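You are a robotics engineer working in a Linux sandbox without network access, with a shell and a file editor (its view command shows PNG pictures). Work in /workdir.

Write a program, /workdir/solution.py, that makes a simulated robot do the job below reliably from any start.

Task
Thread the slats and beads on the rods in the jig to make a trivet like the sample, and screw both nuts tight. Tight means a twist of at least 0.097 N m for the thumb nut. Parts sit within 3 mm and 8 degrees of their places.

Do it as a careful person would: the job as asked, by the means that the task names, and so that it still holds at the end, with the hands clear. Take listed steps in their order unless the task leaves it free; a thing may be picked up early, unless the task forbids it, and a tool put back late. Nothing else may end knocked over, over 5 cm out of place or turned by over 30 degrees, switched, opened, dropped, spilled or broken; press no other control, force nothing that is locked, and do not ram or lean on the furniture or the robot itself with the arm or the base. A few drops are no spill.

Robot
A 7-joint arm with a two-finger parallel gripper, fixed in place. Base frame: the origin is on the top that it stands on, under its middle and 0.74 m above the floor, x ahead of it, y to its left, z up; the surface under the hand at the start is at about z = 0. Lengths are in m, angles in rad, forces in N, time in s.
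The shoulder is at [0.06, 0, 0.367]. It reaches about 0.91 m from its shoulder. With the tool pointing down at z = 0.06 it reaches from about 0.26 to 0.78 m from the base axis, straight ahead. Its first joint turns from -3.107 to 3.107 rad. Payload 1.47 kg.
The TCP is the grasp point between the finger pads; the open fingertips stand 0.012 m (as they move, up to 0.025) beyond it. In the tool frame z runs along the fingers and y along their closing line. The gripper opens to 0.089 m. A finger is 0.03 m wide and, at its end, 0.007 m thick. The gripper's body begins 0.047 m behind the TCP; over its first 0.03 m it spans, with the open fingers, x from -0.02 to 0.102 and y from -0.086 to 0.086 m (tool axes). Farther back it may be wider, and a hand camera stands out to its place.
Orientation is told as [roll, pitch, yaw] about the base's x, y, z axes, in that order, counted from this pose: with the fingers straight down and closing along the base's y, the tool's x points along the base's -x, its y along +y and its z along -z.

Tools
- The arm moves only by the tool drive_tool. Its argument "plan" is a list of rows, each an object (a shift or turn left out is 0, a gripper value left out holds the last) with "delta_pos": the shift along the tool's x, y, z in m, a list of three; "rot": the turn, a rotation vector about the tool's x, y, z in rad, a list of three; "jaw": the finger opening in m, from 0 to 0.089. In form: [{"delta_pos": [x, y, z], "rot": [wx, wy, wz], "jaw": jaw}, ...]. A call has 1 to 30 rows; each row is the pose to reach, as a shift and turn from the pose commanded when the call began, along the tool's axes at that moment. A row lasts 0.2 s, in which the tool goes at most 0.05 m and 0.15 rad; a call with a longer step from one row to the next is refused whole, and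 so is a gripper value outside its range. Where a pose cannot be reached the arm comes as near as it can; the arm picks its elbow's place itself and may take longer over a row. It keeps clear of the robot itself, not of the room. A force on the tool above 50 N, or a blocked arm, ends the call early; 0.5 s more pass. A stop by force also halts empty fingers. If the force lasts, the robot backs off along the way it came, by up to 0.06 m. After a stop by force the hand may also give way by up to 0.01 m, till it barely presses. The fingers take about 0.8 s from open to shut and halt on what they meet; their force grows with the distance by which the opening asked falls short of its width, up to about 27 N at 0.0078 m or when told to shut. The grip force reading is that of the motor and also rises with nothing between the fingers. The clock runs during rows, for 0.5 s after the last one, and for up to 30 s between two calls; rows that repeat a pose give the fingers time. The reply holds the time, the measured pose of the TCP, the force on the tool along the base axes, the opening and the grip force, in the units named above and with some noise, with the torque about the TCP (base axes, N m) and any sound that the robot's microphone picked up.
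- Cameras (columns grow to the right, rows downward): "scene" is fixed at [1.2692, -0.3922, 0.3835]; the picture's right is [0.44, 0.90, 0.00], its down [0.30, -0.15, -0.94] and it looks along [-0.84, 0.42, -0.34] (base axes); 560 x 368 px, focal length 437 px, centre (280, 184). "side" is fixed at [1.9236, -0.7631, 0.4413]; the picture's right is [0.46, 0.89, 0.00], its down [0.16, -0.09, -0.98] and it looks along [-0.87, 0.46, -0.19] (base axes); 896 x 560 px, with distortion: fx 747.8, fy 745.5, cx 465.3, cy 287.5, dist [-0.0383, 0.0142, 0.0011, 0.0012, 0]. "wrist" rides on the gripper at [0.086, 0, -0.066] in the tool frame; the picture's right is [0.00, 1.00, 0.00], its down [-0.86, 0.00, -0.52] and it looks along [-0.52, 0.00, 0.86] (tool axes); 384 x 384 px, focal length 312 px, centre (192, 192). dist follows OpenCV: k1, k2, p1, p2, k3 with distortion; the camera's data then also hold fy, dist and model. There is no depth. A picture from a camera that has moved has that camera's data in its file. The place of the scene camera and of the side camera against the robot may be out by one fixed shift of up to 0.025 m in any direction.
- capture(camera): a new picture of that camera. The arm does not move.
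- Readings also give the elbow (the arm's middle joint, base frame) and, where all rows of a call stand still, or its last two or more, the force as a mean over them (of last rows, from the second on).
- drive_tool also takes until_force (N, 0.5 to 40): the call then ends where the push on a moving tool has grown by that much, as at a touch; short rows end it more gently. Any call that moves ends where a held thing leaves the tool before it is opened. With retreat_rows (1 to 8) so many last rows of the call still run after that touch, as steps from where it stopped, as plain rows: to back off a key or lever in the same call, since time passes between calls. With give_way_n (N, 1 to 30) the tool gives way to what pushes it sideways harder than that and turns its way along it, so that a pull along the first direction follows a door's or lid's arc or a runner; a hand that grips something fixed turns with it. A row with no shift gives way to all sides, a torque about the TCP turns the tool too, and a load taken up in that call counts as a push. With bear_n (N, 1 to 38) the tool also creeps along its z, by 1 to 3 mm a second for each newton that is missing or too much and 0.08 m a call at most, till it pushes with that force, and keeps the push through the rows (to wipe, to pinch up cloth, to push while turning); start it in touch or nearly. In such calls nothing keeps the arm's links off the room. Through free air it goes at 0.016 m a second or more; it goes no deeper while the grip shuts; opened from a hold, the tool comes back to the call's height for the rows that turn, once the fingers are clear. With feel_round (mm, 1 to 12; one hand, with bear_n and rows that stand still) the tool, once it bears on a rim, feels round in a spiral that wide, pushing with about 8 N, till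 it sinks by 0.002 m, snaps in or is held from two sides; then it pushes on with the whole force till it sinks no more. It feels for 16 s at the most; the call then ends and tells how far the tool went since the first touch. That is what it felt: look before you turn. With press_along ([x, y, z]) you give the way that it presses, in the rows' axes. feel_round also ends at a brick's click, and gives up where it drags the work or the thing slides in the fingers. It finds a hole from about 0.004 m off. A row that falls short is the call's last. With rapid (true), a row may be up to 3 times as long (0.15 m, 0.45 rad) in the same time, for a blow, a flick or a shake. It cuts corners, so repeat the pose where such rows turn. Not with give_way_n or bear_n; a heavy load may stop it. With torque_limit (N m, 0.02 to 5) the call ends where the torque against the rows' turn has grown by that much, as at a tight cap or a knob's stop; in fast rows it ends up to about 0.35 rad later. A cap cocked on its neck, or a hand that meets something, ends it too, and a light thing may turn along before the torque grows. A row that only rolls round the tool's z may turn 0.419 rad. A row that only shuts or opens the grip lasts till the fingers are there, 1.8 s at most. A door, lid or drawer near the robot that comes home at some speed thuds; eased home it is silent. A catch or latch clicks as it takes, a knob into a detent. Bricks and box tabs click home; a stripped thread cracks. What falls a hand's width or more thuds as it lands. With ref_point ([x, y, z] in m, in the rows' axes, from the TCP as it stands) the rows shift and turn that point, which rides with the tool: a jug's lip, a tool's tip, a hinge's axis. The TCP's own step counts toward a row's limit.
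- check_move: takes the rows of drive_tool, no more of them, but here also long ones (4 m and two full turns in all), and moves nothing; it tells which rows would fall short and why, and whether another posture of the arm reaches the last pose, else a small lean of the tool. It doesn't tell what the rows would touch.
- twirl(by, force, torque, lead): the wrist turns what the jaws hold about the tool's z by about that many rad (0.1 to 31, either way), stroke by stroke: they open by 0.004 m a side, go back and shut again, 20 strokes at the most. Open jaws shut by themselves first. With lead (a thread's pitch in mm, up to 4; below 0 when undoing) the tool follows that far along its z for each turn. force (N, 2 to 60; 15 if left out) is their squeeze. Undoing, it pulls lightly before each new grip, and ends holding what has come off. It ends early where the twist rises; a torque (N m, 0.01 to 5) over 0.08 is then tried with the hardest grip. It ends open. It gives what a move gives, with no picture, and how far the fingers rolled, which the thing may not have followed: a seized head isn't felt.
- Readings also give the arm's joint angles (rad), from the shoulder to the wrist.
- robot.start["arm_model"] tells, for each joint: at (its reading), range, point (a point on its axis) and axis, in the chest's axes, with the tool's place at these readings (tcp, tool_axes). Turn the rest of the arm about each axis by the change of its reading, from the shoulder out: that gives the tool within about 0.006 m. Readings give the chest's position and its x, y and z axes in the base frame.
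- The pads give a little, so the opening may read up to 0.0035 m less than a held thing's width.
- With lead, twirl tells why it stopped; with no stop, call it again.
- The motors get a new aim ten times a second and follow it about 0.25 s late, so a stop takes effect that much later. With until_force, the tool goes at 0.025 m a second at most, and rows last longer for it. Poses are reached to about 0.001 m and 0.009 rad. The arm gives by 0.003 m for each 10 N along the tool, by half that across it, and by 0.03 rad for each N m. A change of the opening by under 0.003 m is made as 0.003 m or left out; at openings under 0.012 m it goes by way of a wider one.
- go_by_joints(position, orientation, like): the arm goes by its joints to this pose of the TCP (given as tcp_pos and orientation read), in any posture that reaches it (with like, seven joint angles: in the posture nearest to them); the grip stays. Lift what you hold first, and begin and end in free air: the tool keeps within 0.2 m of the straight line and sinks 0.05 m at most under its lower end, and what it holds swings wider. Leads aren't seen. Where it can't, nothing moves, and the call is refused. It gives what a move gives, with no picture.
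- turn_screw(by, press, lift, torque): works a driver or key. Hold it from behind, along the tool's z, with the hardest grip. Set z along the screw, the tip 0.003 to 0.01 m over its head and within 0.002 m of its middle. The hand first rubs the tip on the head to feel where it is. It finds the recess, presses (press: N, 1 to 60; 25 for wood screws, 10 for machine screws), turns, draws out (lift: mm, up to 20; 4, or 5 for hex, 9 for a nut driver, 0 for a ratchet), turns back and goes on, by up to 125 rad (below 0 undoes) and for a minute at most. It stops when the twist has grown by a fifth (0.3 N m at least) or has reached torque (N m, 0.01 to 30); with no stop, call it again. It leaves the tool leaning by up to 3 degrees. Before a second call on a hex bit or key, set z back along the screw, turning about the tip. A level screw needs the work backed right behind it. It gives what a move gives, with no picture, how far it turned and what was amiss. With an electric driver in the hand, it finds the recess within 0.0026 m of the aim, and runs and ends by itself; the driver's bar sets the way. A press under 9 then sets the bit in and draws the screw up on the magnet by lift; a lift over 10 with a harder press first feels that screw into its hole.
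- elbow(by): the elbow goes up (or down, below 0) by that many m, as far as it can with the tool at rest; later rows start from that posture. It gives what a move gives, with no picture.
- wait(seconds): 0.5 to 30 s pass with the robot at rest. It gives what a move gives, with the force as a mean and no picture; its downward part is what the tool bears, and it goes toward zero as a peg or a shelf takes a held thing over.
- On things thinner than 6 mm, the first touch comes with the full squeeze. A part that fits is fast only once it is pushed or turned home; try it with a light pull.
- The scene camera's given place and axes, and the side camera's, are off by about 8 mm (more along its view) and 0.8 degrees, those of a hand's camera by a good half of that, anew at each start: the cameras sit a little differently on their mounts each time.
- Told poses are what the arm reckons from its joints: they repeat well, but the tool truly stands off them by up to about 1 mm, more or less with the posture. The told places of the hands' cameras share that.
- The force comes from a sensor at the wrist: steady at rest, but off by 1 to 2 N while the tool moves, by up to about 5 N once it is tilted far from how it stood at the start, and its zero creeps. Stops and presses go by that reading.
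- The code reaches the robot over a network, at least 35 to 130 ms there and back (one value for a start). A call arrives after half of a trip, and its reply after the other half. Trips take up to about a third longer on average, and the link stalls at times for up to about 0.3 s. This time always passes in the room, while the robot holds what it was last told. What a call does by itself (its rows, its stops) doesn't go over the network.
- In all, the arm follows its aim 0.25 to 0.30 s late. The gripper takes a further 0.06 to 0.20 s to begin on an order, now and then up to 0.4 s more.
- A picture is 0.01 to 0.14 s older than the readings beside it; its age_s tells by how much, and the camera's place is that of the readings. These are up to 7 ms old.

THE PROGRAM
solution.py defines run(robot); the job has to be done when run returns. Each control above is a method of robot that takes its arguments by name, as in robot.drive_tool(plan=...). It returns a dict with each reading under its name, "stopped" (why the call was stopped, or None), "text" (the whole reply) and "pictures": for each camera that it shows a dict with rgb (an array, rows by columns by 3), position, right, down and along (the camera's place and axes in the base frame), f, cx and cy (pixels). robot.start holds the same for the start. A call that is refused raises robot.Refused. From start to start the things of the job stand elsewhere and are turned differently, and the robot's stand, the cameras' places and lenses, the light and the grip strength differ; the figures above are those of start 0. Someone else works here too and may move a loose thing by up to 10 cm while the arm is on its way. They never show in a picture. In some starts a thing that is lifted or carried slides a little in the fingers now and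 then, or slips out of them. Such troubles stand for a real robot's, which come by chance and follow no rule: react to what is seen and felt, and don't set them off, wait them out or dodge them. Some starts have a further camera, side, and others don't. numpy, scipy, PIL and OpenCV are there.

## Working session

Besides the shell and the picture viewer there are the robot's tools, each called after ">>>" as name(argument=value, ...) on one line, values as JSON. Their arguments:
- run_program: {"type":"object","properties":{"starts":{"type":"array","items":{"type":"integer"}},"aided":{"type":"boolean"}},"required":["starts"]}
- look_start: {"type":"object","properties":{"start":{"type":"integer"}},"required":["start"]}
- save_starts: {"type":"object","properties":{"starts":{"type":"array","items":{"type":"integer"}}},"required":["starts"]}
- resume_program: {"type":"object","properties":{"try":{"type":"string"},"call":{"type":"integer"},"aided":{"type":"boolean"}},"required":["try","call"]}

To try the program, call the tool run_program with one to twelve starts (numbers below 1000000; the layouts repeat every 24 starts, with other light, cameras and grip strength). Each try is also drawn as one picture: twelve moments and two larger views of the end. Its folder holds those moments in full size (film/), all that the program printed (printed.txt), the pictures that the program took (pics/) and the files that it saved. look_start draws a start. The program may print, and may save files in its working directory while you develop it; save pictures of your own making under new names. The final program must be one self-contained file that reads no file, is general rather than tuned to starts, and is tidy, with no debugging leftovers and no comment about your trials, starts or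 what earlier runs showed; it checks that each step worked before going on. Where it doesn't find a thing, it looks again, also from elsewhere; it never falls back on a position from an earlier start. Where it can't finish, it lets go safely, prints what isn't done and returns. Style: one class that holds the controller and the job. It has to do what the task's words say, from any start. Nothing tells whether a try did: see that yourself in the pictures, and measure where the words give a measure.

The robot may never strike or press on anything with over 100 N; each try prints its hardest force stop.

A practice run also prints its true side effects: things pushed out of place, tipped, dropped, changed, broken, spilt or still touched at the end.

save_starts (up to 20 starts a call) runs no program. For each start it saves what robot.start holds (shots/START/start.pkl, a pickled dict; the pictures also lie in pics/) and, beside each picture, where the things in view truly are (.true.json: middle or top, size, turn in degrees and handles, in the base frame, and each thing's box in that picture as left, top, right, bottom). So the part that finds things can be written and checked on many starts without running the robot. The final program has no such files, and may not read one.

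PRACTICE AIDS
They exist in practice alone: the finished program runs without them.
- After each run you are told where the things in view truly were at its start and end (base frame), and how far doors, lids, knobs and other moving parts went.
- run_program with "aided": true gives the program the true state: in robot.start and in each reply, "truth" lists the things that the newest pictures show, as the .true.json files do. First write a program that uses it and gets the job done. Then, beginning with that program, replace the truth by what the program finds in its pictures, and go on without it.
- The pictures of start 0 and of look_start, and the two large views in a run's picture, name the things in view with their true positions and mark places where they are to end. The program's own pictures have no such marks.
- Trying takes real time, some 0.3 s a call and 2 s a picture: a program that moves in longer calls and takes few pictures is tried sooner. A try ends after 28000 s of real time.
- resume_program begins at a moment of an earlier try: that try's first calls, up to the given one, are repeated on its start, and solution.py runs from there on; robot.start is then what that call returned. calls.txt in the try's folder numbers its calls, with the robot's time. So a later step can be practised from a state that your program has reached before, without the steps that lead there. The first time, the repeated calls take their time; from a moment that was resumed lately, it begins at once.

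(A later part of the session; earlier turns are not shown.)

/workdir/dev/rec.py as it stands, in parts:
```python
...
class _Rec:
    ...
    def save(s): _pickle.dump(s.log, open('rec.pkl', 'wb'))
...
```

View /workdir/view/end048.png

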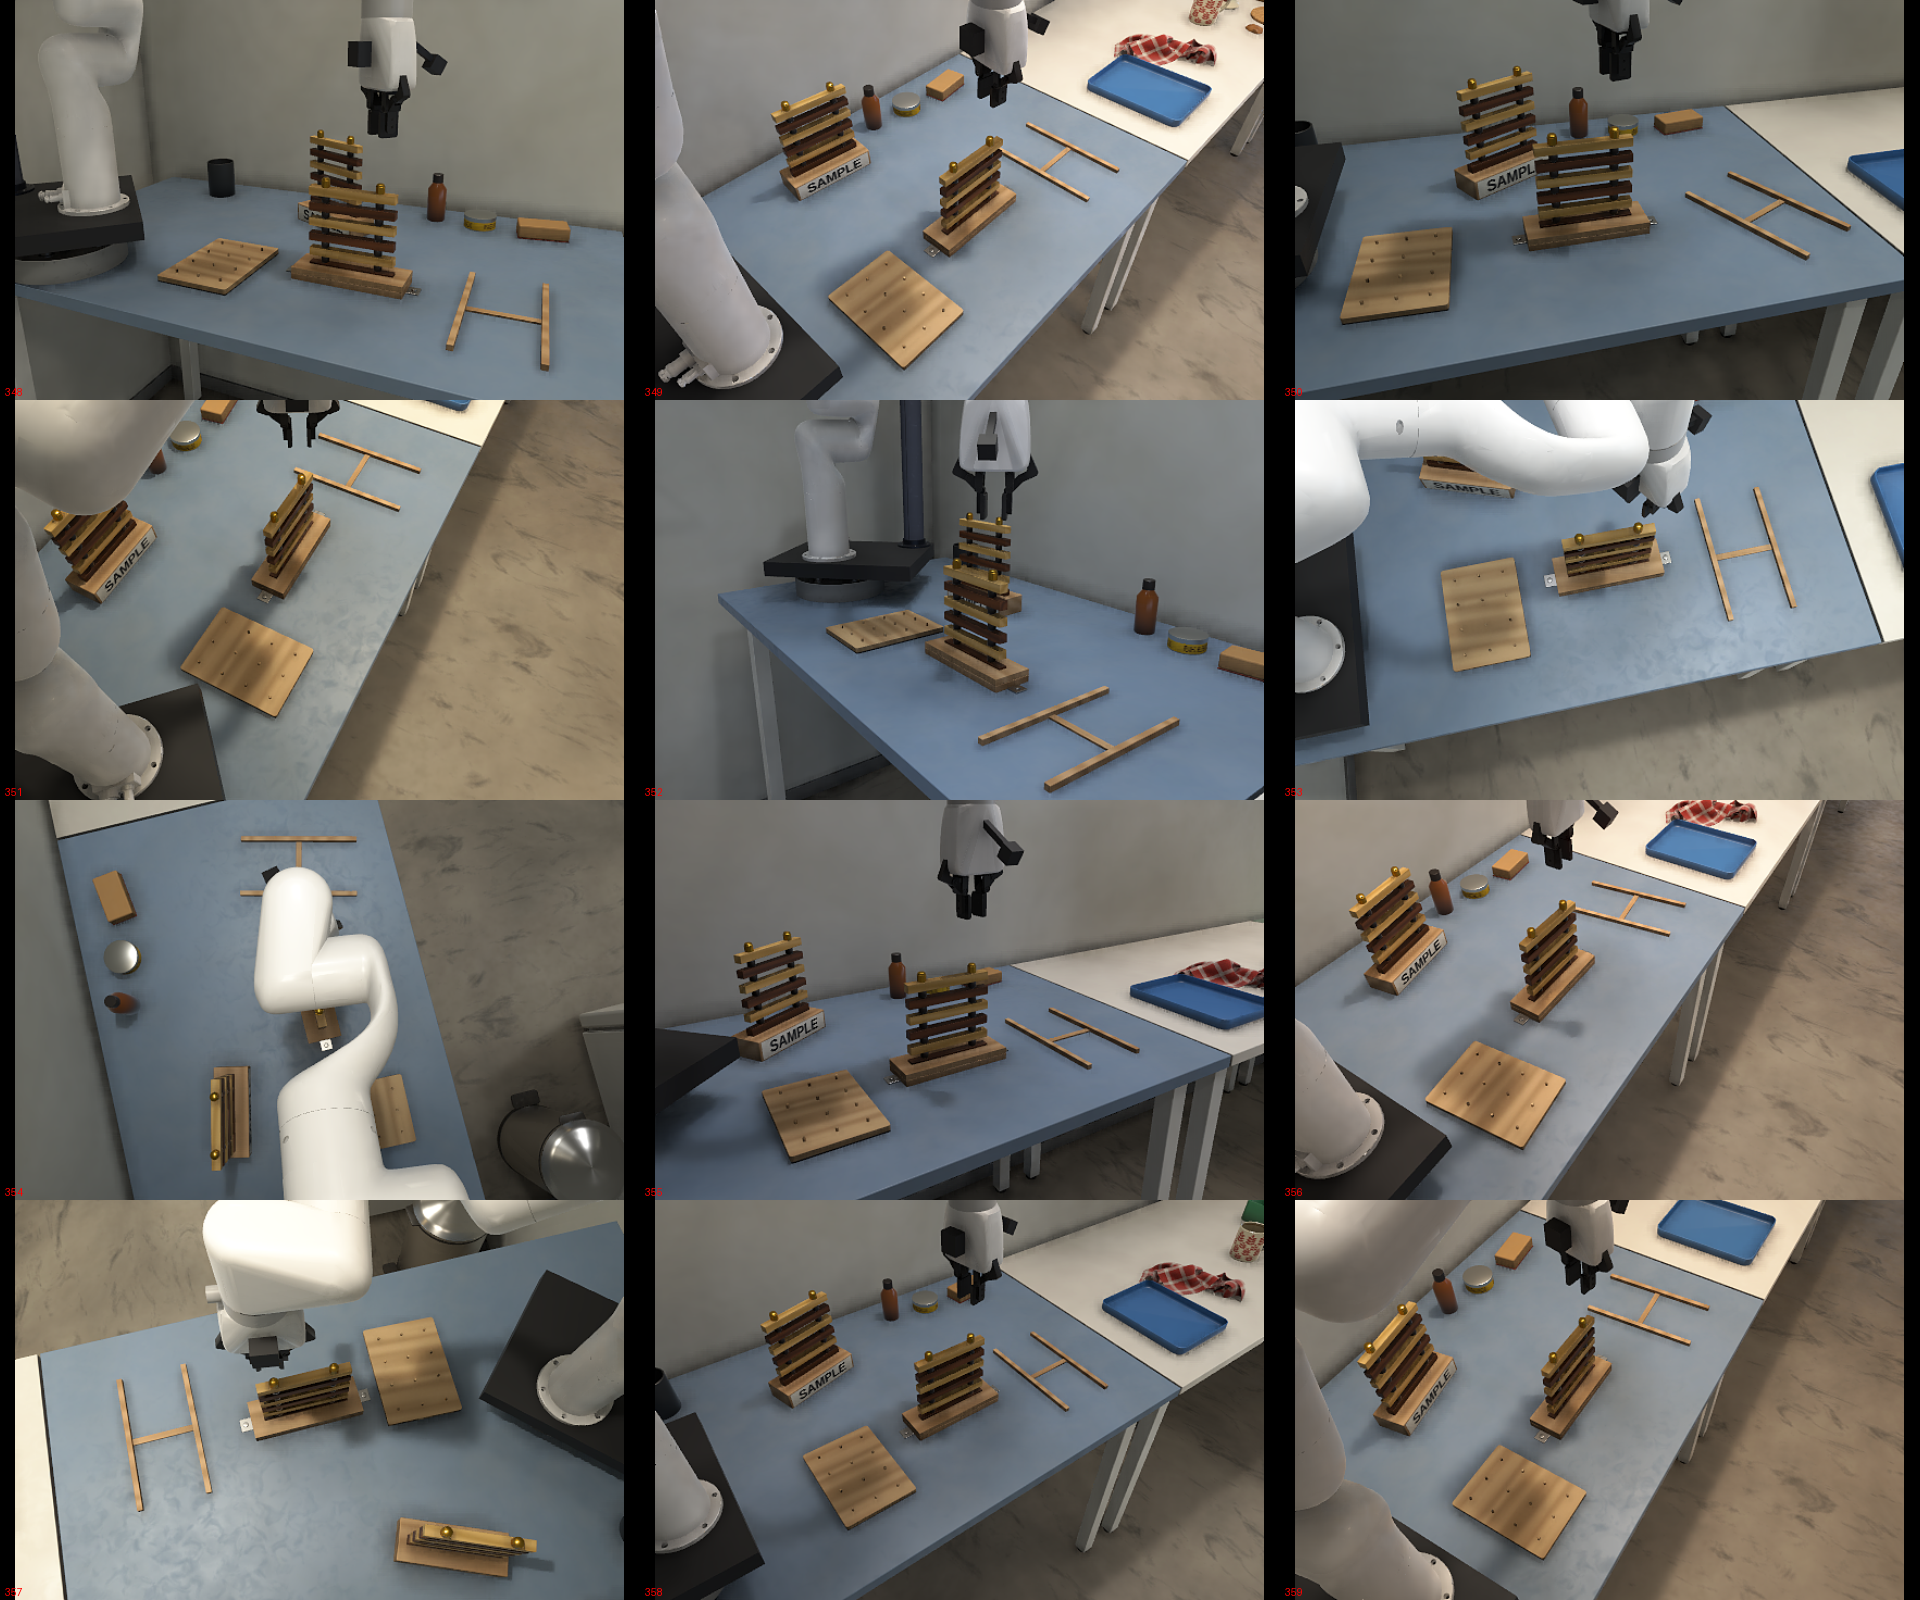

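>>> run_program(starts=[336,337,338,339,340,341,342,343,344,345,346,347])

```text
start 336: the program ran to its end; ended at 1628 s after 1024 calls; force stops 0; side effects: none; picture: runs/049_start336/film.png
truly, at the start (base frame, m): black bead middle [0.251, 0.092, 0.006], turned 66.0 degrees; black bead middle [0.456, 0.018, 0.006], turned 8.0 degrees; pale slat middle [0.704, -0.054, 0.008], turned 92.0 degrees; black bead middle [0.41, 0.212, 0.006], turned -3.0 degrees; black bead middle [0.482, 0.194, 0.006], turned -43.0 degrees; dark slat middle [0.794, -0.06, 0.014], turned 118.0 degrees; black bead middle [0.604, 0.22, 0.006], turned -6.0 degrees; black bead middle [0.52, 0.158, 0.006], turned 45.0 degrees; pale slat middle [0.892, -0.053, 0.017], turned -107.0 degrees; black bead middle [0.399, -0.101, 0.006], turned -10.0 degrees; black bead middle [0.578, -0.063, 0.006], turned -160.0 degrees; dark slat middle [0.86, 0.115, 0.015], turned -68.0 degrees; black bead middle [0.656, -0.008, 0.006], turned 95.0 degrees; black bead middle [0.53, -0.012, 0.006], turned 117.0 degrees; pale slat middle [0.744, 0.219, 0.008], turned 18.0 degrees; thumb nut middle [0.64, 0.239, 0.009], turned -168.0 degrees
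truly, at the end (base frame, m): black bead middle [0.628, 0.077, 0.143], turned 67.0 degrees; black bead middle [0.532, 0.078, 0.116], turned -158.0 degrees; pale slat middle [0.58, 0.078, 0.047], turned 180.0 degrees; black bead middle [0.627, 0.078, 0.116], turned -7.0 degrees; black bead middle [0.627, 0.078, 0.061], turned -69.0 degrees; dark slat middle [0.58, 0.078, 0.13], turned 180.0 degrees; black bead middle [0.628, 0.078, 0.088], turned -11.0 degrees; black bead middle [0.532, 0.078, 0.033], turned -3.0 degrees; pale slat middle [0.58, 0.077, 0.157], turned 180.0 degrees; black bead middle [0.532, 0.078, 0.143], turned 35.0 degrees; black bead middle [0.532, 0.078, 0.088], turned -159.0 degrees; dark slat middle [0.579, 0.078, 0.075], turned 0.0 degrees; black bead middle [0.627, 0.078, 0.033], turned 145.0 degrees; black bead middle [0.532, 0.078, 0.061], turned 91.0 degrees; pale slat middle [0.58, 0.078, 0.102], turned 0.0 degrees; thumb nut middle [0.628, 0.078, 0.173], turned -98.0 degrees
A bead part has slipped out of the fingers.
A bead part did not get to its place on the stack.
A nut is tight, with a twist of 0.175 N m.
A nut part has slipped out of the fingers.
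A nut did not get on its rod.
A nut is tight, with a twist of 0.162 N m.
The trivet is built and both nuts are tight.

start 337: the program ran to its end; ended at 1348 s after 845 calls; force stops 0; side effects: none; picture: runs/049_start337/film.png
truly, at the start (base frame, m): black bead middle [0.389, -0.2, 0.006], turned -42.0 degrees; black bead middle [0.304, -0.259, 0.006], turned 152.0 degrees; pale slat middle [0.761, -0.263, 0.008], turned 4.0 degrees; black bead middle [0.441, -0.188, 0.006], turned -135.0 degrees; black bead middle [0.393, 0.066, 0.006], turned 100.0 degrees; dark slat middle [0.773, 0.105, 0.008], turned -18.0 degrees; black bead middle [0.337, 0.072, 0.006], turned 82.0 degrees; black bead middle [0.39, -0.006, 0.006], turned -20.0 degrees; pale slat middle [0.62, -0.166, 0.008], turned 101.0 degrees; black bead middle [0.349, -0.114, 0.006], turned -112.0 degrees; black bead middle [0.502, 0.097, 0.006], turned 152.0 degrees; dark slat middle [0.827, 0.013, 0.015], turned -10.0 degrees; black bead middle [0.182, -0.284, 0.006], turned -90.0 degrees; black bead middle [0.301, -0.022, 0.018], turned 20.0 degrees; pale slat middle [0.603, 0.064, 0.008], turned 91.0 degrees; thumb nut middle [0.492, -0.027, 0.009], turned 68.0 degrees
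truly, at the end (base frame, m): black bead middle [0.433, -0.072, 0.088], turned -22.0 degrees; black bead middle [0.433, -0.072, 0.143], turned -158.0 degrees; pale slat middle [0.48, -0.073, 0.157], turned 0.0 degrees; black bead middle [0.528, -0.072, 0.061], turned -122.0 degrees; black bead middle [0.528, -0.072, 0.088], turned 90.0 degrees; dark slat middle [0.48, -0.072, 0.075], turned 0.0 degrees; black bead middle [0.433, -0.072, 0.116], turned 68.0 degrees; black bead middle [0.432, -0.072, 0.033], turned -52.0 degrees; pale slat middle [0.48, -0.072, 0.047], turned 180.0 degrees; black bead middle [0.528, -0.072, 0.033], turned -91.0 degrees; black bead middle [0.528, -0.073, 0.116], turned 139.0 degrees; dark slat middle [0.48, -0.072, 0.13], turned 0.0 degrees; black bead middle [0.528, -0.073, 0.143], turned -23.0 degrees; black bead middle [0.433, -0.072, 0.061], turned 30.0 degrees; pale slat middle [0.48, -0.072, 0.102], turned 0.0 degrees; thumb nut middle [0.528, -0.072, 0.173], turned 56.0 degrees
A dark part could not be taken from where it was seen.
A nut is tight, with a twist of 0.163 N m.
A nut is tight, with a twist of 0.188 N m.
The trivet is built and both nuts are tight.

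start 338: the program ran to its end; ended at 1450 s after 933 calls; force stops 0; side effects: none; picture: runs/049_start338/film.png
truly, at the start (base frame, m): black bead middle [0.359, -0.273, 0.006], turned 168.0 degrees; black bead middle [0.213, -0.074, 0.006], turned -117.0 degrees; pale slat middle [0.653, -0.258, 0.008], turned -160.0 degrees; black bead middle [0.557, 0.013, 0.006], turned -4.0 degrees; black bead middle [0.221, -0.138, 0.006], turned -31.0 degrees; dark slat middle [0.713, 0.095, 0.008], turned -23.0 degrees; black bead middle [0.745, -0.1, 0.006], turned 0.0 degrees; black bead middle [0.504, -0.278, 0.006], turned -34.0 degrees; pale slat middle [0.855, -0.044, 0.016], turned 19.0 degrees; black bead middle [0.459, -0.183, 0.006], turned 86.0 degrees; black bead middle [0.426, 0.03, 0.006], turned 150.0 degrees; dark slat middle [0.855, 0.104, 0.008], turned -87.0 degrees; black bead middle [0.501, -0.172, 0.006], turned 84.0 degrees; black bead middle [0.39, -0.121, 0.018], turned 102.0 degrees; pale slat middle [0.662, 0.001, 0.008], turned 162.0 degrees; thumb nut middle [0.415, 0.067, 0.009], turned 122.0 degrees
truly, at the end (base frame, m): black bead middle [0.628, -0.073, 0.116], turned -158.0 degrees; black bead middle [0.628, -0.073, 0.143], turned -93.0 degrees; pale slat middle [0.58, -0.072, 0.102], turned 180.0 degrees; black bead middle [0.533, -0.072, 0.033], turned -21.0 degrees; black bead middle [0.533, -0.072, 0.143], turned 18.0 degrees; dark slat middle [0.581, -0.072, 0.075], turned -1.0 degrees; black bead middle [0.628, -0.072, 0.033], turned 23.0 degrees; black bead middle [0.532, -0.072, 0.116], turned 0.0 degrees; pale slat middle [0.58, -0.073, 0.157], turned 0.0 degrees; black bead middle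 [0.628, -0.073, 0.061], turned 125.0 degrees; black bead middle [0.628, -0.073, 0.088], turned 157.0 degrees; dark slat middle [0.58, -0.073, 0.13], turned 180.0 degrees; black bead middle [0.532, -0.072, 0.061], turned 122.0 degrees; black bead middle [0.532, -0.072, 0.088], turned 102.0 degrees; pale slat middle [0.58, -0.072, 0.047], turned 179.0 degrees; thumb nut middle [0.532, -0.072, 0.173], turned 23.0 degrees
A dark part could not be taken from where it was seen.
A dark part could not be taken from where it was seen.
A dark part could not be taken from where it was seen.
A nut is tight, with a twist of 0.160 N m.
A nut is tight, with a twist of 0.163 N m.
The trivet is built and both nuts are tight.

start 339: the program ran to its end; ended at 1351 s after 852 calls; force stops 0; side effects: none; picture: runs/049_start339/film.png
truly, at the start (base frame, m): black bead middle [0.36, 0.145, 0.006], turned -17.0 degrees; black bead middle [0.422, 0.046, 0.006], turned 70.0 degrees; pale slat middle [0.782, -0.217, 0.008], turned 7.0 degrees; black bead middle [0.428, -0.211, 0.006], turned 147.0 degrees; black bead middle [0.08, -0.195, 0.006], turned 11.0 degrees; dark slat middle [0.738, 0.038, 0.018], turned 152.0 degrees; black bead middle [0.464, 0.137, 0.006], turned 178.0 degrees; black bead middle [0.559, -0.148, 0.006], turned 51.0 degrees; pale slat middle [0.717, -0.155, 0.018], turned 173.0 degrees; black bead middle [0.287, -0.2, 0.006], turned -26.0 degrees; black bead middle [0.605, -0.104, 0.006], turned 121.0 degrees; dark slat middle [0.719, 0.209, 0.008], turned -27.0 degrees; black bead middle [0.264, 0.087, 0.006], turned 6.0 degrees; black bead middle [0.44, -0.134, 0.006], turned 40.0 degrees; pale slat middle [0.56, 0.23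, 0.008], turned 64.0 degrees; thumb nut middle [0.565, 0.027, 0.009], turned 48.0 degrees
truly, at the end (base frame, m): black bead middle [0.527, -0.023, 0.088], turned -39.0 degrees; black bead middle [0.432, -0.022, 0.033], turned 53.0 degrees; pale slat middle [0.48, -0.023, 0.157], turned 0.0 degrees; black bead middle [0.527, -0.022, 0.116], turned 176.0 degrees; black bead middle [0.527, -0.023, 0.143], turned 86.0 degrees; dark slat middle [0.48, -0.022, 0.075], turned -180.0 degrees; black bead middle [0.432, -0.022, 0.088], turned 151.0 degrees; black bead middle [0.527, -0.022, 0.061], turned 76.0 degrees; pale slat middle [0.479, -0.022, 0.047], turned 180.0 degrees; black bead middle [0.432, -0.022, 0.143], turned 21.0 degrees; black bead middle [0.527, -0.022, 0.033], turned 122.0 degrees; dark slat middle [0.48, -0.022, 0.13], turned 0.0 degrees; black bead middle [0.432, -0.022, 0.116], turned -22.0 degrees; black bead middle [0.432, -0.022, 0.061], turned 84.0 degrees; pale slat middle [0.48, -0.022, 0.102], turned 0.0 degrees; thumb nut middle [0.528, -0.022, 0.173], turned 39.0 degrees
A bead part could not be taken from where it was seen.
A nut is tight, with a twist of 0.170 N m.
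A nut is tight, with a twist of 0.160 N m.
The trivet is built and both nuts are tight.

start 340: the program ran to its end; ended at 1463 s after 895 calls; force stops 0; side effects: none; picture: runs/049_start340/film.png
truly, at the start (base frame, m): black bead middle [0.333, -0.237, 0.006], turned 61.0 degrees; black bead middle [0.539, -0.139, 0.006], turned 107.0 degrees; pale slat middle [0.668, -0.166, 0.013], turned -9.0 degrees; black bead middle [0.496, -0.186, 0.006], turned 9.0 degrees; black bead middle [0.164, -0.06, 0.006], turned 12.0 degrees; dark slat middle [0.584, -0.28, 0.008], turned -177.0 degrees; black bead middle [0.368, 0.042, 0.006], turned 173.0 degrees; black bead middle [0.402, -0.132, 0.006], turned 174.0 degrees; pale slat middle [0.778, -0.047, 0.018], turned 12.0 degrees; black bead middle [0.18, -0.103, 0.006], turned -109.0 degrees; black bead middle [0.436, -0.174, 0.006], turned 92.0 degrees; dark slat middle [0.577, 0.076, 0.008], turned 146.0 degrees; black bead middle [0.14, -0.181, 0.006], turned 77.0 degrees; black bead middle [0.271, 0.062, 0.006], turned 136.0 degrees; pale slat middle [0.729, 0.101, 0.008], turned 74.0 degrees; thumb nut middle [0.26, -0.113, 0.021], turned -176.0 degrees
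truly, at the end (base frame, m): black bead middle [0.578, -0.072, 0.088], turned 117.0 degrees; black bead middle [0.482, -0.072, 0.033], turned 115.0 degrees; pale slat middle [0.53, -0.072, 0.047], turned 0.0 degrees; black bead middle [0.578, -0.072, 0.061], turned 7.0 degrees; black bead middle [0.578, -0.073, 0.116], turned 21.0 degrees; dark slat middle [0.53, -0.072, 0.13], turned 180.0 degrees; black bead middle [0.483, -0.072, 0.088], turned 166.0 degrees; black bead middle [0.577, -0.072, 0.033], turned 171.0 degrees; pale slat middle [0.53, -0.072, 0.102], turned 0.0 degrees; black bead middle [0.482, -0.072, 0.143], turned -80.0 degrees; black bead middle [0.482, -0.072, 0.061], turned 135.0 degrees; dark slat middle [0.53, -0.072, 0.075], turned 180.0 degrees; black bead middle [0.578, -0.073, 0.143], turned 147.0 degrees; black bead middle [0.482, -0.072, 0.116], turned 104.0 degrees; pale slat middle [0.53, -0.073, 0.157], turned 0.0 degrees; thumb nut middle [0.578, -0.072, 0.173], turned 114.0 degrees
A pale part could not be taken from where it was seen.
A nut is tight, with a twist of 0.175 N m.
A nut is tight, with a twist of 0.160 N m.
The trivet is built and both nuts are tight.

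start 341: the program ran to its end; ended at 1343 s after 833 calls; force stops 0; side effects: none; picture: runs/049_start341/film.png
truly, at the start (base frame, m): black bead middle [0.301, 0.055, 0.006], turned -121.0 degrees; black bead middle [0.492, -0.171, 0.006], turned 137.0 degrees; pale slat middle [0.739, -0.085, 0.016], turned -3.0 degrees; black bead middle [0.659, -0.128, 0.006], turned 100.0 degrees; black bead middle [0.462, 0.112, 0.006], turned 34.0 degrees; dark slat middle [0.754, -0.207, 0.008], turned 146.0 degrees; black bead middle [0.182, -0.216, 0.006], turned 126.0 degrees; black bead middle [0.445, -0.202, 0.006], turned 173.0 degrees; pale slat middle [0.597, 0.017, 0.008], turned 12.0 degrees; black bead middle [0.439, -0.136, 0.006], turned 162.0 degrees; black bead middle [0.258, -0.252, 0.006], turned -83.0 degrees; dark slat middle [0.848, 0.143, 0.008], turned -126.0 degrees; black bead middle [0.527, -0.157, 0.006], turned 89.0 degrees; black bead middle [0.339, 0.021, 0.006], turned -171.0 degrees; pale slat middle [0.621, 0.143, 0.008], turned -66.0 degrees; thumb nut middle [0.393, 0.067, 0.009], turned 3.0 degrees
truly, at the end (base frame, m): black bead middle [0.578, -0.072, 0.116], turned -22.0 degrees; black bead middle [0.578, -0.072, 0.061], turned 158.0 degrees; pale slat middle [0.53, -0.072, 0.102], turned 0.0 degrees; black bead middle [0.578, -0.073, 0.033], turned 112.0 degrees; black bead middle [0.482, -0.072, 0.116], turned 21.0 degrees; dark slat middle [0.53, -0.072, 0.075], turned 180.0 degrees; black bead middle [0.578, -0.072, 0.143], turned -142.0 degrees; black bead middle [0.482, -0.071, 0.088], turned -151.0 degrees; pale slat middle [0.53, -0.072, 0.047], turned 0.0 degrees; black bead middle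 [0.482, -0.071, 0.033], turned -112.0 degrees; black bead middle [0.482, -0.071, 0.143], turned -25.0 degrees; dark slat middle [0.53, -0.072, 0.13], turned 180.0 degrees; black bead middle [0.482, -0.072, 0.061], turned 90.0 degrees; black bead middle [0.578, -0.073, 0.088], turned -166.0 degrees; pale slat middle [0.53, -0.072, 0.157], turned -1.0 degrees; thumb nut middle [0.578, -0.072, 0.173], turned -59.0 degrees
A dark part has slipped out of the fingers.
A dark part did not get to its place on the stack.
A bead part has slipped out of the fingers.
A bead part did not get to its place on the stack.
A nut is tight, with a twist of 0.180 N m.
A nut is tight, with a twist of 0.180 N m.
The trivet is built and both nuts are tight.

start 342: the program ran to its end; ended at 1516 s after 1027 calls; force stops 0; side effects: none; picture: runs/049_start342/film.png
truly, at the start (base frame, m): black bead middle [0.219, -0.505, 0.006], turned 85.0 degrees; black bead middle [0.22, -0.188, 0.006], turned 113.0 degrees; pale slat middle [0.472, -0.316, 0.008], turned -36.0 degrees; black bead middle [0.183, -0.09, 0.006], turned 93.0 degrees; black bead middle [0.325, -0.27, 0.006], turned 170.0 degrees; dark slat middle [0.404, -0.748, 0.008], turned 101.0 degrees; black bead middle [0.264, -0.223, 0.006], turned 104.0 degrees; black bead middle [0.073, -0.406, 0.006], turned 36.0 degrees; pale slat middle [0.282, -0.611, 0.008], turned 51.0 degrees; black bead middle [0.141, -0.418, 0.006], turned -178.0 degrees; black bead middle [0.259, -0.575, 0.006], turned 99.0 degrees; dark slat middle [0.533, -0.62, 0.016], turned -2.0 degrees; black bead middle [0.162, -0.458, 0.006], turned 82.0 degrees; black bead middle [0.135, -0.487, 0.006], turned 132.0 degrees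; pale slat middle [0.621, -0.451, 0.008], turned -143.0 degrees; thumb nut middle [0.402, -0.333, 0.009], turned -60.0 degrees
truly, at the end (base frame, m): black bead middle [0.322, -0.424, 0.061], turned 120.0 degrees; black bead middle [0.322, -0.424, 0.088], turned 129.0 degrees; pale slat middle [0.288, -0.391, 0.102], turned -45.0 degrees; black bead middle [0.322, -0.425, 0.143], turned 22.0 degrees; black bead middle [0.255, -0.357, 0.033], turned 143.0 degrees; dark slat middle [0.289, -0.391, 0.13], turned 134.0 degrees; black bead middle [0.323, -0.425, 0.033], turned 111.0 degrees; black bead middle [0.322, -0.425, 0.116], turned 73.0 degrees; pale slat middle [0.288, -0.39, 0.047], turned 135.0 degrees; black bead middle [0.255, -0.356, 0.061], turned -174.0 degrees; black bead middle [0.255, -0.357, 0.116], turned 128.0 degrees; dark slat middle [0.288, -0.39, 0.075], turned -45.0 degrees; black bead middle [0.255, -0.357, 0.088], turned 103.0 degrees; black bead middle [0.255, -0.357, 0.143], turned 162.0 degrees; pale slat middle [0.288, -0.391, 0.157], turned 135.0 degrees; thumb nut middle [0.323, -0.425, 0.173], turned -139.0 degrees
A bead part has slipped out of the fingers.
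A nut is tight, with a twist of 0.152 N m.
A nut is tight, with a twist of 0.138 N m.
The trivet is built and both nuts are tight.

start 343: the program ran to its end; ended at 1380 s after 910 calls; force stops 0; side effects: none; picture: runs/049_start343/film.png
truly, at the start (base frame, m): black bead middle [0.431, -0.22, 0.006], turned 26.0 degrees; black bead middle [0.463, -0.163, 0.006], turned -30.0 degrees; pale slat middle [0.838, -0.048, 0.016], turned -7.0 degrees; black bead middle [0.476, 0.084, 0.006], turned -155.0 degrees; black bead middle [0.368, -0.138, 0.006], turned 81.0 degrees; dark slat middle [0.587, -0.165, 0.008], turned 13.0 degrees; black bead middle [0.406, -0.103, 0.006], turned 8.0 degrees; black bead middle [0.348, 0.061, 0.006], turned -155.0 degrees; pale slat middle [0.68, -0.232, 0.008], turned 167.0 degrees; black bead middle [0.412, 0.143, 0.006], turned -143.0 degrees; black bead middle [0.414, 0.053, 0.006], turned -119.0 degrees; dark slat middle [0.733, 0.169, 0.008], turned 93.0 degrees; black bead middle [0.289, 0.087, 0.006], turned -31.0 degrees; black bead middle [0.339, -0.203, 0.006], turned -12.0 degrees; pale slat middle [0.584, 0.069, 0.008], turned -35.0 degrees; thumb nut middle [0.206, -0.214, 0.009], turned -37.0 degrees
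truly, at the end (base frame, m): black bead middle [0.528, -0.023, 0.143], turned 67.0 degrees; black bead middle [0.528, -0.022, 0.088], turned -19.0 degrees; pale slat middle [0.48, -0.023, 0.157], turned 0.0 degrees; black bead middle [0.528, -0.022, 0.061], turned -163.0 degrees; black bead middle [0.432, -0.022, 0.088], turned 119.0 degrees; dark slat middle [0.48, -0.023, 0.075], turned 0.0 degrees; black bead middle [0.528, -0.022, 0.033], turned -8.0 degrees; black bead middle [0.432, -0.021, 0.061], turned -175.0 degrees; pale slat middle [0.481, -0.022, 0.102], turned 180.0 degrees; black bead middle [0.528, -0.023, 0.116], turned -158.0 degrees; black bead middle [0.432, -0.022, 0.033], turned -124.0 degrees; dark slat middle [0.48, -0.022, 0.13], turned 0.0 degrees; black bead middle [0.432, -0.022, 0.116], turned -55.0 degrees; black bead middle [0.433, -0.022, 0.143], turned 22.0 degrees; pale slat middle [0.48, -0.022, 0.047], turned 0.0 degrees; thumb nut middle [0.528, -0.022, 0.173], turned -75.0 degrees
A dark part could not be taken from where it was seen.
A dark part has slipped out of the fingers.
A dark part did not get to its place on the stack.
A nut is tight, with a twist of 0.170 N m.
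A nut is tight, with a twist of 0.135 N m.
The trivet is built and both nuts are tight.

start 344: the program ran to its end; ended at 1222 s after 771 calls; force stops 0; side effects: none; picture: runs/049_start344/film.png
truly, at the start (base frame, m): black bead middle [0.128, -0.412, 0.006], turned 45.0 degrees; black bead middle [0.479, -0.309, 0.006], turned 23.0 degrees; pale slat middle [0.477, -0.648, 0.018], turned 157.0 degrees; black bead middle [0.367, -0.272, 0.006], turned -130.0 degrees; black bead middle [0.092, -0.278, 0.018], turned 73.0 degrees; dark slat middle [0.331, -0.552, 0.008], turned -104.0 degrees; black bead middle [0.308, -0.442, 0.006], turned 27.0 degrees; black bead middle [0.058, -0.234, 0.018], turned -3.0 degrees; pale slat middle [0.567, -0.279, 0.008], turned 105.0 degrees; black bead middle [0.088, -0.184, 0.018], turned 129.0 degrees; black bead middle [0.288, -0.469, 0.006], turned -114.0 degrees; dark slat middle [0.477, -0.458, 0.008], turned 44.0 degrees; black bead middle [0.243, -0.3, 0.006], turned -103.0 degrees; black bead middle [0.412, -0.229, 0.006], turned -161.0 degrees; pale slat middle [0.645, -0.546, 0.017], turned -157.0 degrees; thumb nut middle [0.51, -0.354, 0.009], turned 80.0 degrees
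truly, at the end (base frame, m): black bead middle [0.325, -0.357, 0.116], turned 56.0 degrees; black bead middle [0.325, -0.356, 0.088], turned 5.0 degrees; pale slat middle [0.359, -0.39, 0.047], turned 135.0 degrees; black bead middle [0.325, -0.356, 0.061], turned -129.0 degrees; black bead middle [0.392, -0.424, 0.116], turned 112.0 degrees; dark slat middle [0.359, -0.39, 0.13], turned -45.0 degrees; black bead middle [0.393, -0.424, 0.033], turned 37.0 degrees; black bead middle [0.325, -0.356, 0.143], turned 39.0 degrees; pale slat middle [0.359, -0.39, 0.102], turned 135.0 degrees; black bead middle [0.392, -0.424, 0.143], turned 156.0 degrees; black bead middle [0.393, -0.424, 0.061], turned -114.0 degrees; dark slat middle [0.359, -0.39, 0.075], turned 135.0 degrees; black bead middle [0.325, -0.356, 0.033], turned -90.0 degrees; black bead middle [0.392, -0.424, 0.088], turned -155.0 degrees; pale slat middle [0.359, -0.39, 0.157], turned 135.0 degrees; thumb nut middle [0.325, -0.356, 0.173], turned -34.0 degrees
A nut is tight, with a twist of 0.160 N m.
A nut is tight, with a twist of 0.177 N m.
The trivet is built and both nuts are tight.

start 345: the program ran to its end; ended at 1855 s after 1191 calls; force stops 0; side effects: none; picture: runs/049_start345/film.png
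truly, at the start (base frame, m): black bead middle [0.416, 0.133, 0.006], turned 139.0 degrees; black bead middle [0.61, 0.095, 0.006], turned -176.0 degrees; pale slat middle [0.835, -0.186, 0.013], turned 17.0 degrees; black bead middle [0.499, -0.132, 0.006], turned -136.0 degrees; black bead middle [0.382, -0.187, 0.006], turned -168.0 degrees; dark slat middle [0.564, -0.085, 0.008], turned 179.0 degrees; black bead middle [0.532, 0.092, 0.006], turned 165.0 degrees; black bead middle [0.255, -0.138, 0.007], turned 89.0 degrees; pale slat middle [0.862, -0.051, 0.018], turned -158.0 degrees; black bead middle [0.239, -0.083, 0.006], turned 108.0 degrees; black bead middle [0.571, -0.142, 0.006], turned 180.0 degrees; dark slat middle [0.821, 0.056, 0.016], turned 21.0 degrees; black bead middle [0.323, 0.11, 0.006], turned 25.0 degrees; black bead middle [0.482, 0.131, 0.006], turned -18.0 degrees; pale slat middle [0.753, 0.209, 0.008], turned -164.0 degrees; thumb nut middle [0.408, -0.097, 0.021], turned -122.0 degrees
truly, at the end (base frame, m): black bead middle [0.628, -0.023, 0.088], turned 162.0 degrees; black bead middle [0.533, -0.021, 0.061], turned 153.0 degrees; pale slat middle [0.581, -0.022, 0.102], turned 0.0 degrees; black bead middle [0.532, -0.022, 0.033], turned -77.0 degrees; black bead middle [0.533, -0.022, 0.116], turned -96.0 degrees; dark slat middle [0.58, -0.022, 0.075], turned 179.0 degrees; black bead middle [0.628, -0.022, 0.033], turned -177.0 degrees; black bead middle [0.628, -0.023, 0.143], turned 67.0 degrees; pale slat middle [0.58, -0.022, 0.047], turned 179.0 degrees; black bead middle [0.533, -0.022, 0.143], turned 130.0 degrees; black bead middle [0.629, -0.022, 0.061], turned -159.0 degrees; dark slat middle [0.581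, -0.022, 0.13], turned -1.0 degrees; black bead middle [0.628, -0.023, 0.116], turned 0.0 degrees; black bead middle [0.533, -0.022, 0.088], turned -36.0 degrees; pale slat middle [0.58, -0.023, 0.157], turned 180.0 degrees; thumb nut middle [0.532, -0.022, 0.173], turned 148.0 degrees
A bead part has slipped out of the fingers.
A bead part did not get to its place on the stack.
A dark part has slipped out of the fingers.
A dark part did not get to its place on the stack.
A dark part could not be taken from where it was seen.
A nut is tight, with a twist of 0.140 N m.
A nut is tight, with a twist of 0.140 N m.
The trivet is built and both nuts are tight.

start 346: the program ran to its end; ended at 1379 s after 866 calls; force stops 0; side effects: none; picture: runs/049_start346/film.png
truly, at the start (base frame, m): black bead middle [0.386, -0.154, 0.006], turned 178.0 degrees; black bead middle [0.456, -0.156, 0.006], turned 85.0 degrees; pale slat middle [0.746, -0.294, 0.008], turned 172.0 degrees; black bead middle [0.403, 0.064, 0.006], turned -1.0 degrees; black bead middle [0.168, 0.015, 0.006], turned 6.0 degrees; dark slat middle [0.863, -0.158, 0.008], turned -89.0 degrees; black bead middle [0.399, -0.246, 0.006], turned 16.0 degrees; black bead middle [0.496, -0.2, 0.006], turned 64.0 degrees; pale slat middle [0.579, 0.002, 0.008], turned 11.0 degrees; black bead middle [0.357, -0.014, 0.006], turned 136.0 degrees; black bead middle [0.366, -0.204, 0.006], turned 39.0 degrees; dark slat middle [0.761, 0.113, 0.008], turned 120.0 degrees; black bead middle [0.482, 0.1, 0.006], turned 43.0 degrees; black bead middle [0.423, 0.013, 0.006], turned 66.0 degrees; pale slat middle [0.591, -0.202, 0.008], turned -56.0 degrees; thumb nut middle [0.226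, -0.288, 0.009], turned -118.0 degrees
truly, at the end (base frame, m): black bead middle [0.528, -0.072, 0.033], turned -162.0 degrees; black bead middle [0.432, -0.072, 0.061], turned 136.0 degrees; pale slat middle [0.48, -0.073, 0.157], turned 180.0 degrees; black bead middle [0.432, -0.072, 0.116], turned -35.0 degrees; dark slat middle [0.48, -0.073, 0.13], turned 180.0 degrees; black bead middle [0.432, -0.072, 0.143], turned 54.0 degrees; black bead middle [0.432, -0.072, 0.088], turned 87.0 degrees; pale slat middle [0.48, -0.072, 0.047], turned 0.0 degrees; black bead middle [0.432, -0.072, 0.033], turned 159.0 degrees; black bead middle [0.528, -0.072, 0.088], turned 77.0 degrees; dark slat middle [0.48, -0.072, 0.075], turned 180.0 degrees; black bead middle [0.528, -0.073, 0.116], turned 23.0 degrees; black bead middle [0.528, -0.072, 0.061], turned 87.0 degrees; pale slat middle [0.48, -0.072, 0.102], turned 0.0 degrees; thumb nut middle [0.528, -0.072, 0.173], turned -137.0 degrees; thumb nut middle [0.432, -0.072, 0.173], turned 170.0 degrees
A bead part could not be taken from where it was seen.
A nut is tight, with a twist of 0.167 N m.
A nut is tight, with a twist of 0.170 N m.
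The trivet is built and both nuts are tight.

start 347: the program ran to its end; ended at 1454 s after 948 calls; force stops 0; side effects: none; picture: runs/049_start347/film.png
truly, at the start (base frame, m): black bead middle [0.424, 0.028, 0.006], turned 37.0 degrees; black bead middle [0.244, -0.234, 0.006], turned -64.0 degrees; pale slat middle [0.528, -0.175, 0.008], turned -36.0 degrees; black bead middle [0.172, -0.164, 0.006], turned -118.0 degrees; black bead middle [0.41, -0.185, 0.006], turned -104.0 degrees; dark slat middle [0.71, -0.186, 0.014], turned -84.0 degrees; black bead middle [0.417, -0.226, 0.006], turned 166.0 degrees; black bead middle [0.648, 0.021, 0.006], turned -21.0 degrees; pale slat middle [0.863, -0.174, 0.013], turned 117.0 degrees; black bead middle [0.139, -0.244, 0.006], turned 144.0 degrees; black bead middle [0.394, -0.123, 0.006], turned -68.0 degrees; dark slat middle [0.861, -0.066, 0.016], turned 3.0 degrees; black bead middle [0.493, 0.063, 0.006], turned 127.0 degrees; black bead middle [0.331, 0.036, 0.006], turned -129.0 degrees; pale slat middle [0.631, 0.111, 0.008], turned 142.0 degrees; thumb nut middle [0.524, -0.258, 0.009], turned -129.0 degrees
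truly, at the end (base frame, m): black bead middle [0.482, -0.071, 0.061], turned 15.0 degrees; black bead middle [0.578, -0.072, 0.116], turned -16.0 degrees; pale slat middle [0.53, -0.072, 0.047], turned -1.0 degrees; black bead middle [0.482, -0.072, 0.143], turned -66.0 degrees; black bead middle [0.578, -0.072, 0.061], turned -49.0 degrees; dark slat middle [0.53, -0.072, 0.075], turned 0.0 degrees; black bead middle [0.578, -0.072, 0.088], turned -157.0 degrees; black bead middle [0.578, -0.072, 0.033], turned -13.0 degrees; pale slat middle [0.53, -0.073, 0.157], turned 0.0 degrees; black bead middle [0.578, -0.072, 0.143], turned -148.0 degrees; black bead middle [0.482, -0.072, 0.033], turned -63.0 degrees; dark slat middle [0.531, -0.072, 0.13], turned 180.0 degrees; black bead middle [0.483, -0.072, 0.088], turned 116.0 degrees; black bead middle [0.482, -0.072, 0.116], turned -138.0 degrees; pale slat middle [0.53, -0.072, 0.102], turned 180.0 degrees; thumb nut middle [0.482, -0.072, 0.173], turned -166.0 degrees
A nut is tight, with a twist of 0.150 N m.
A nut is tight, with a twist of 0.138 N m.
The trivet is built and both nuts are tight.
```

```bash
cd /workdir && python3 -c "
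from PIL import Image, ImageDraw
import glob
ims=[]
for d in sorted(glob.glob('runs/049_start*')):
    f=sorted(glob.glob(d+'/film/*.png'))[-1]
    im=Image.open(f).convert('RGB')
    ImageDraw.Draw(im).text((5,im.size[1]-14),d[-3:],fill=(255,0,0))
    ims.append(im)
w,h=ims[0].size
M=Image.new('RGB',(3*w,4*h))
for i,im in enumerate(ims): M.paste(im,((i%3)*w,(i//3)*h))
M.save('view/end049.png')
print(Image.open('runs/049_start346/film.png').size)
"; ls runs/049_start346/pics | tail -8
```

```text
(1280, 1000)
850_wrist.json
850_wrist.png
857_wrist.json
857_wrist.png
865_wrist.json
865_wrist.png
872_wrist.json
872_wrist.png
```

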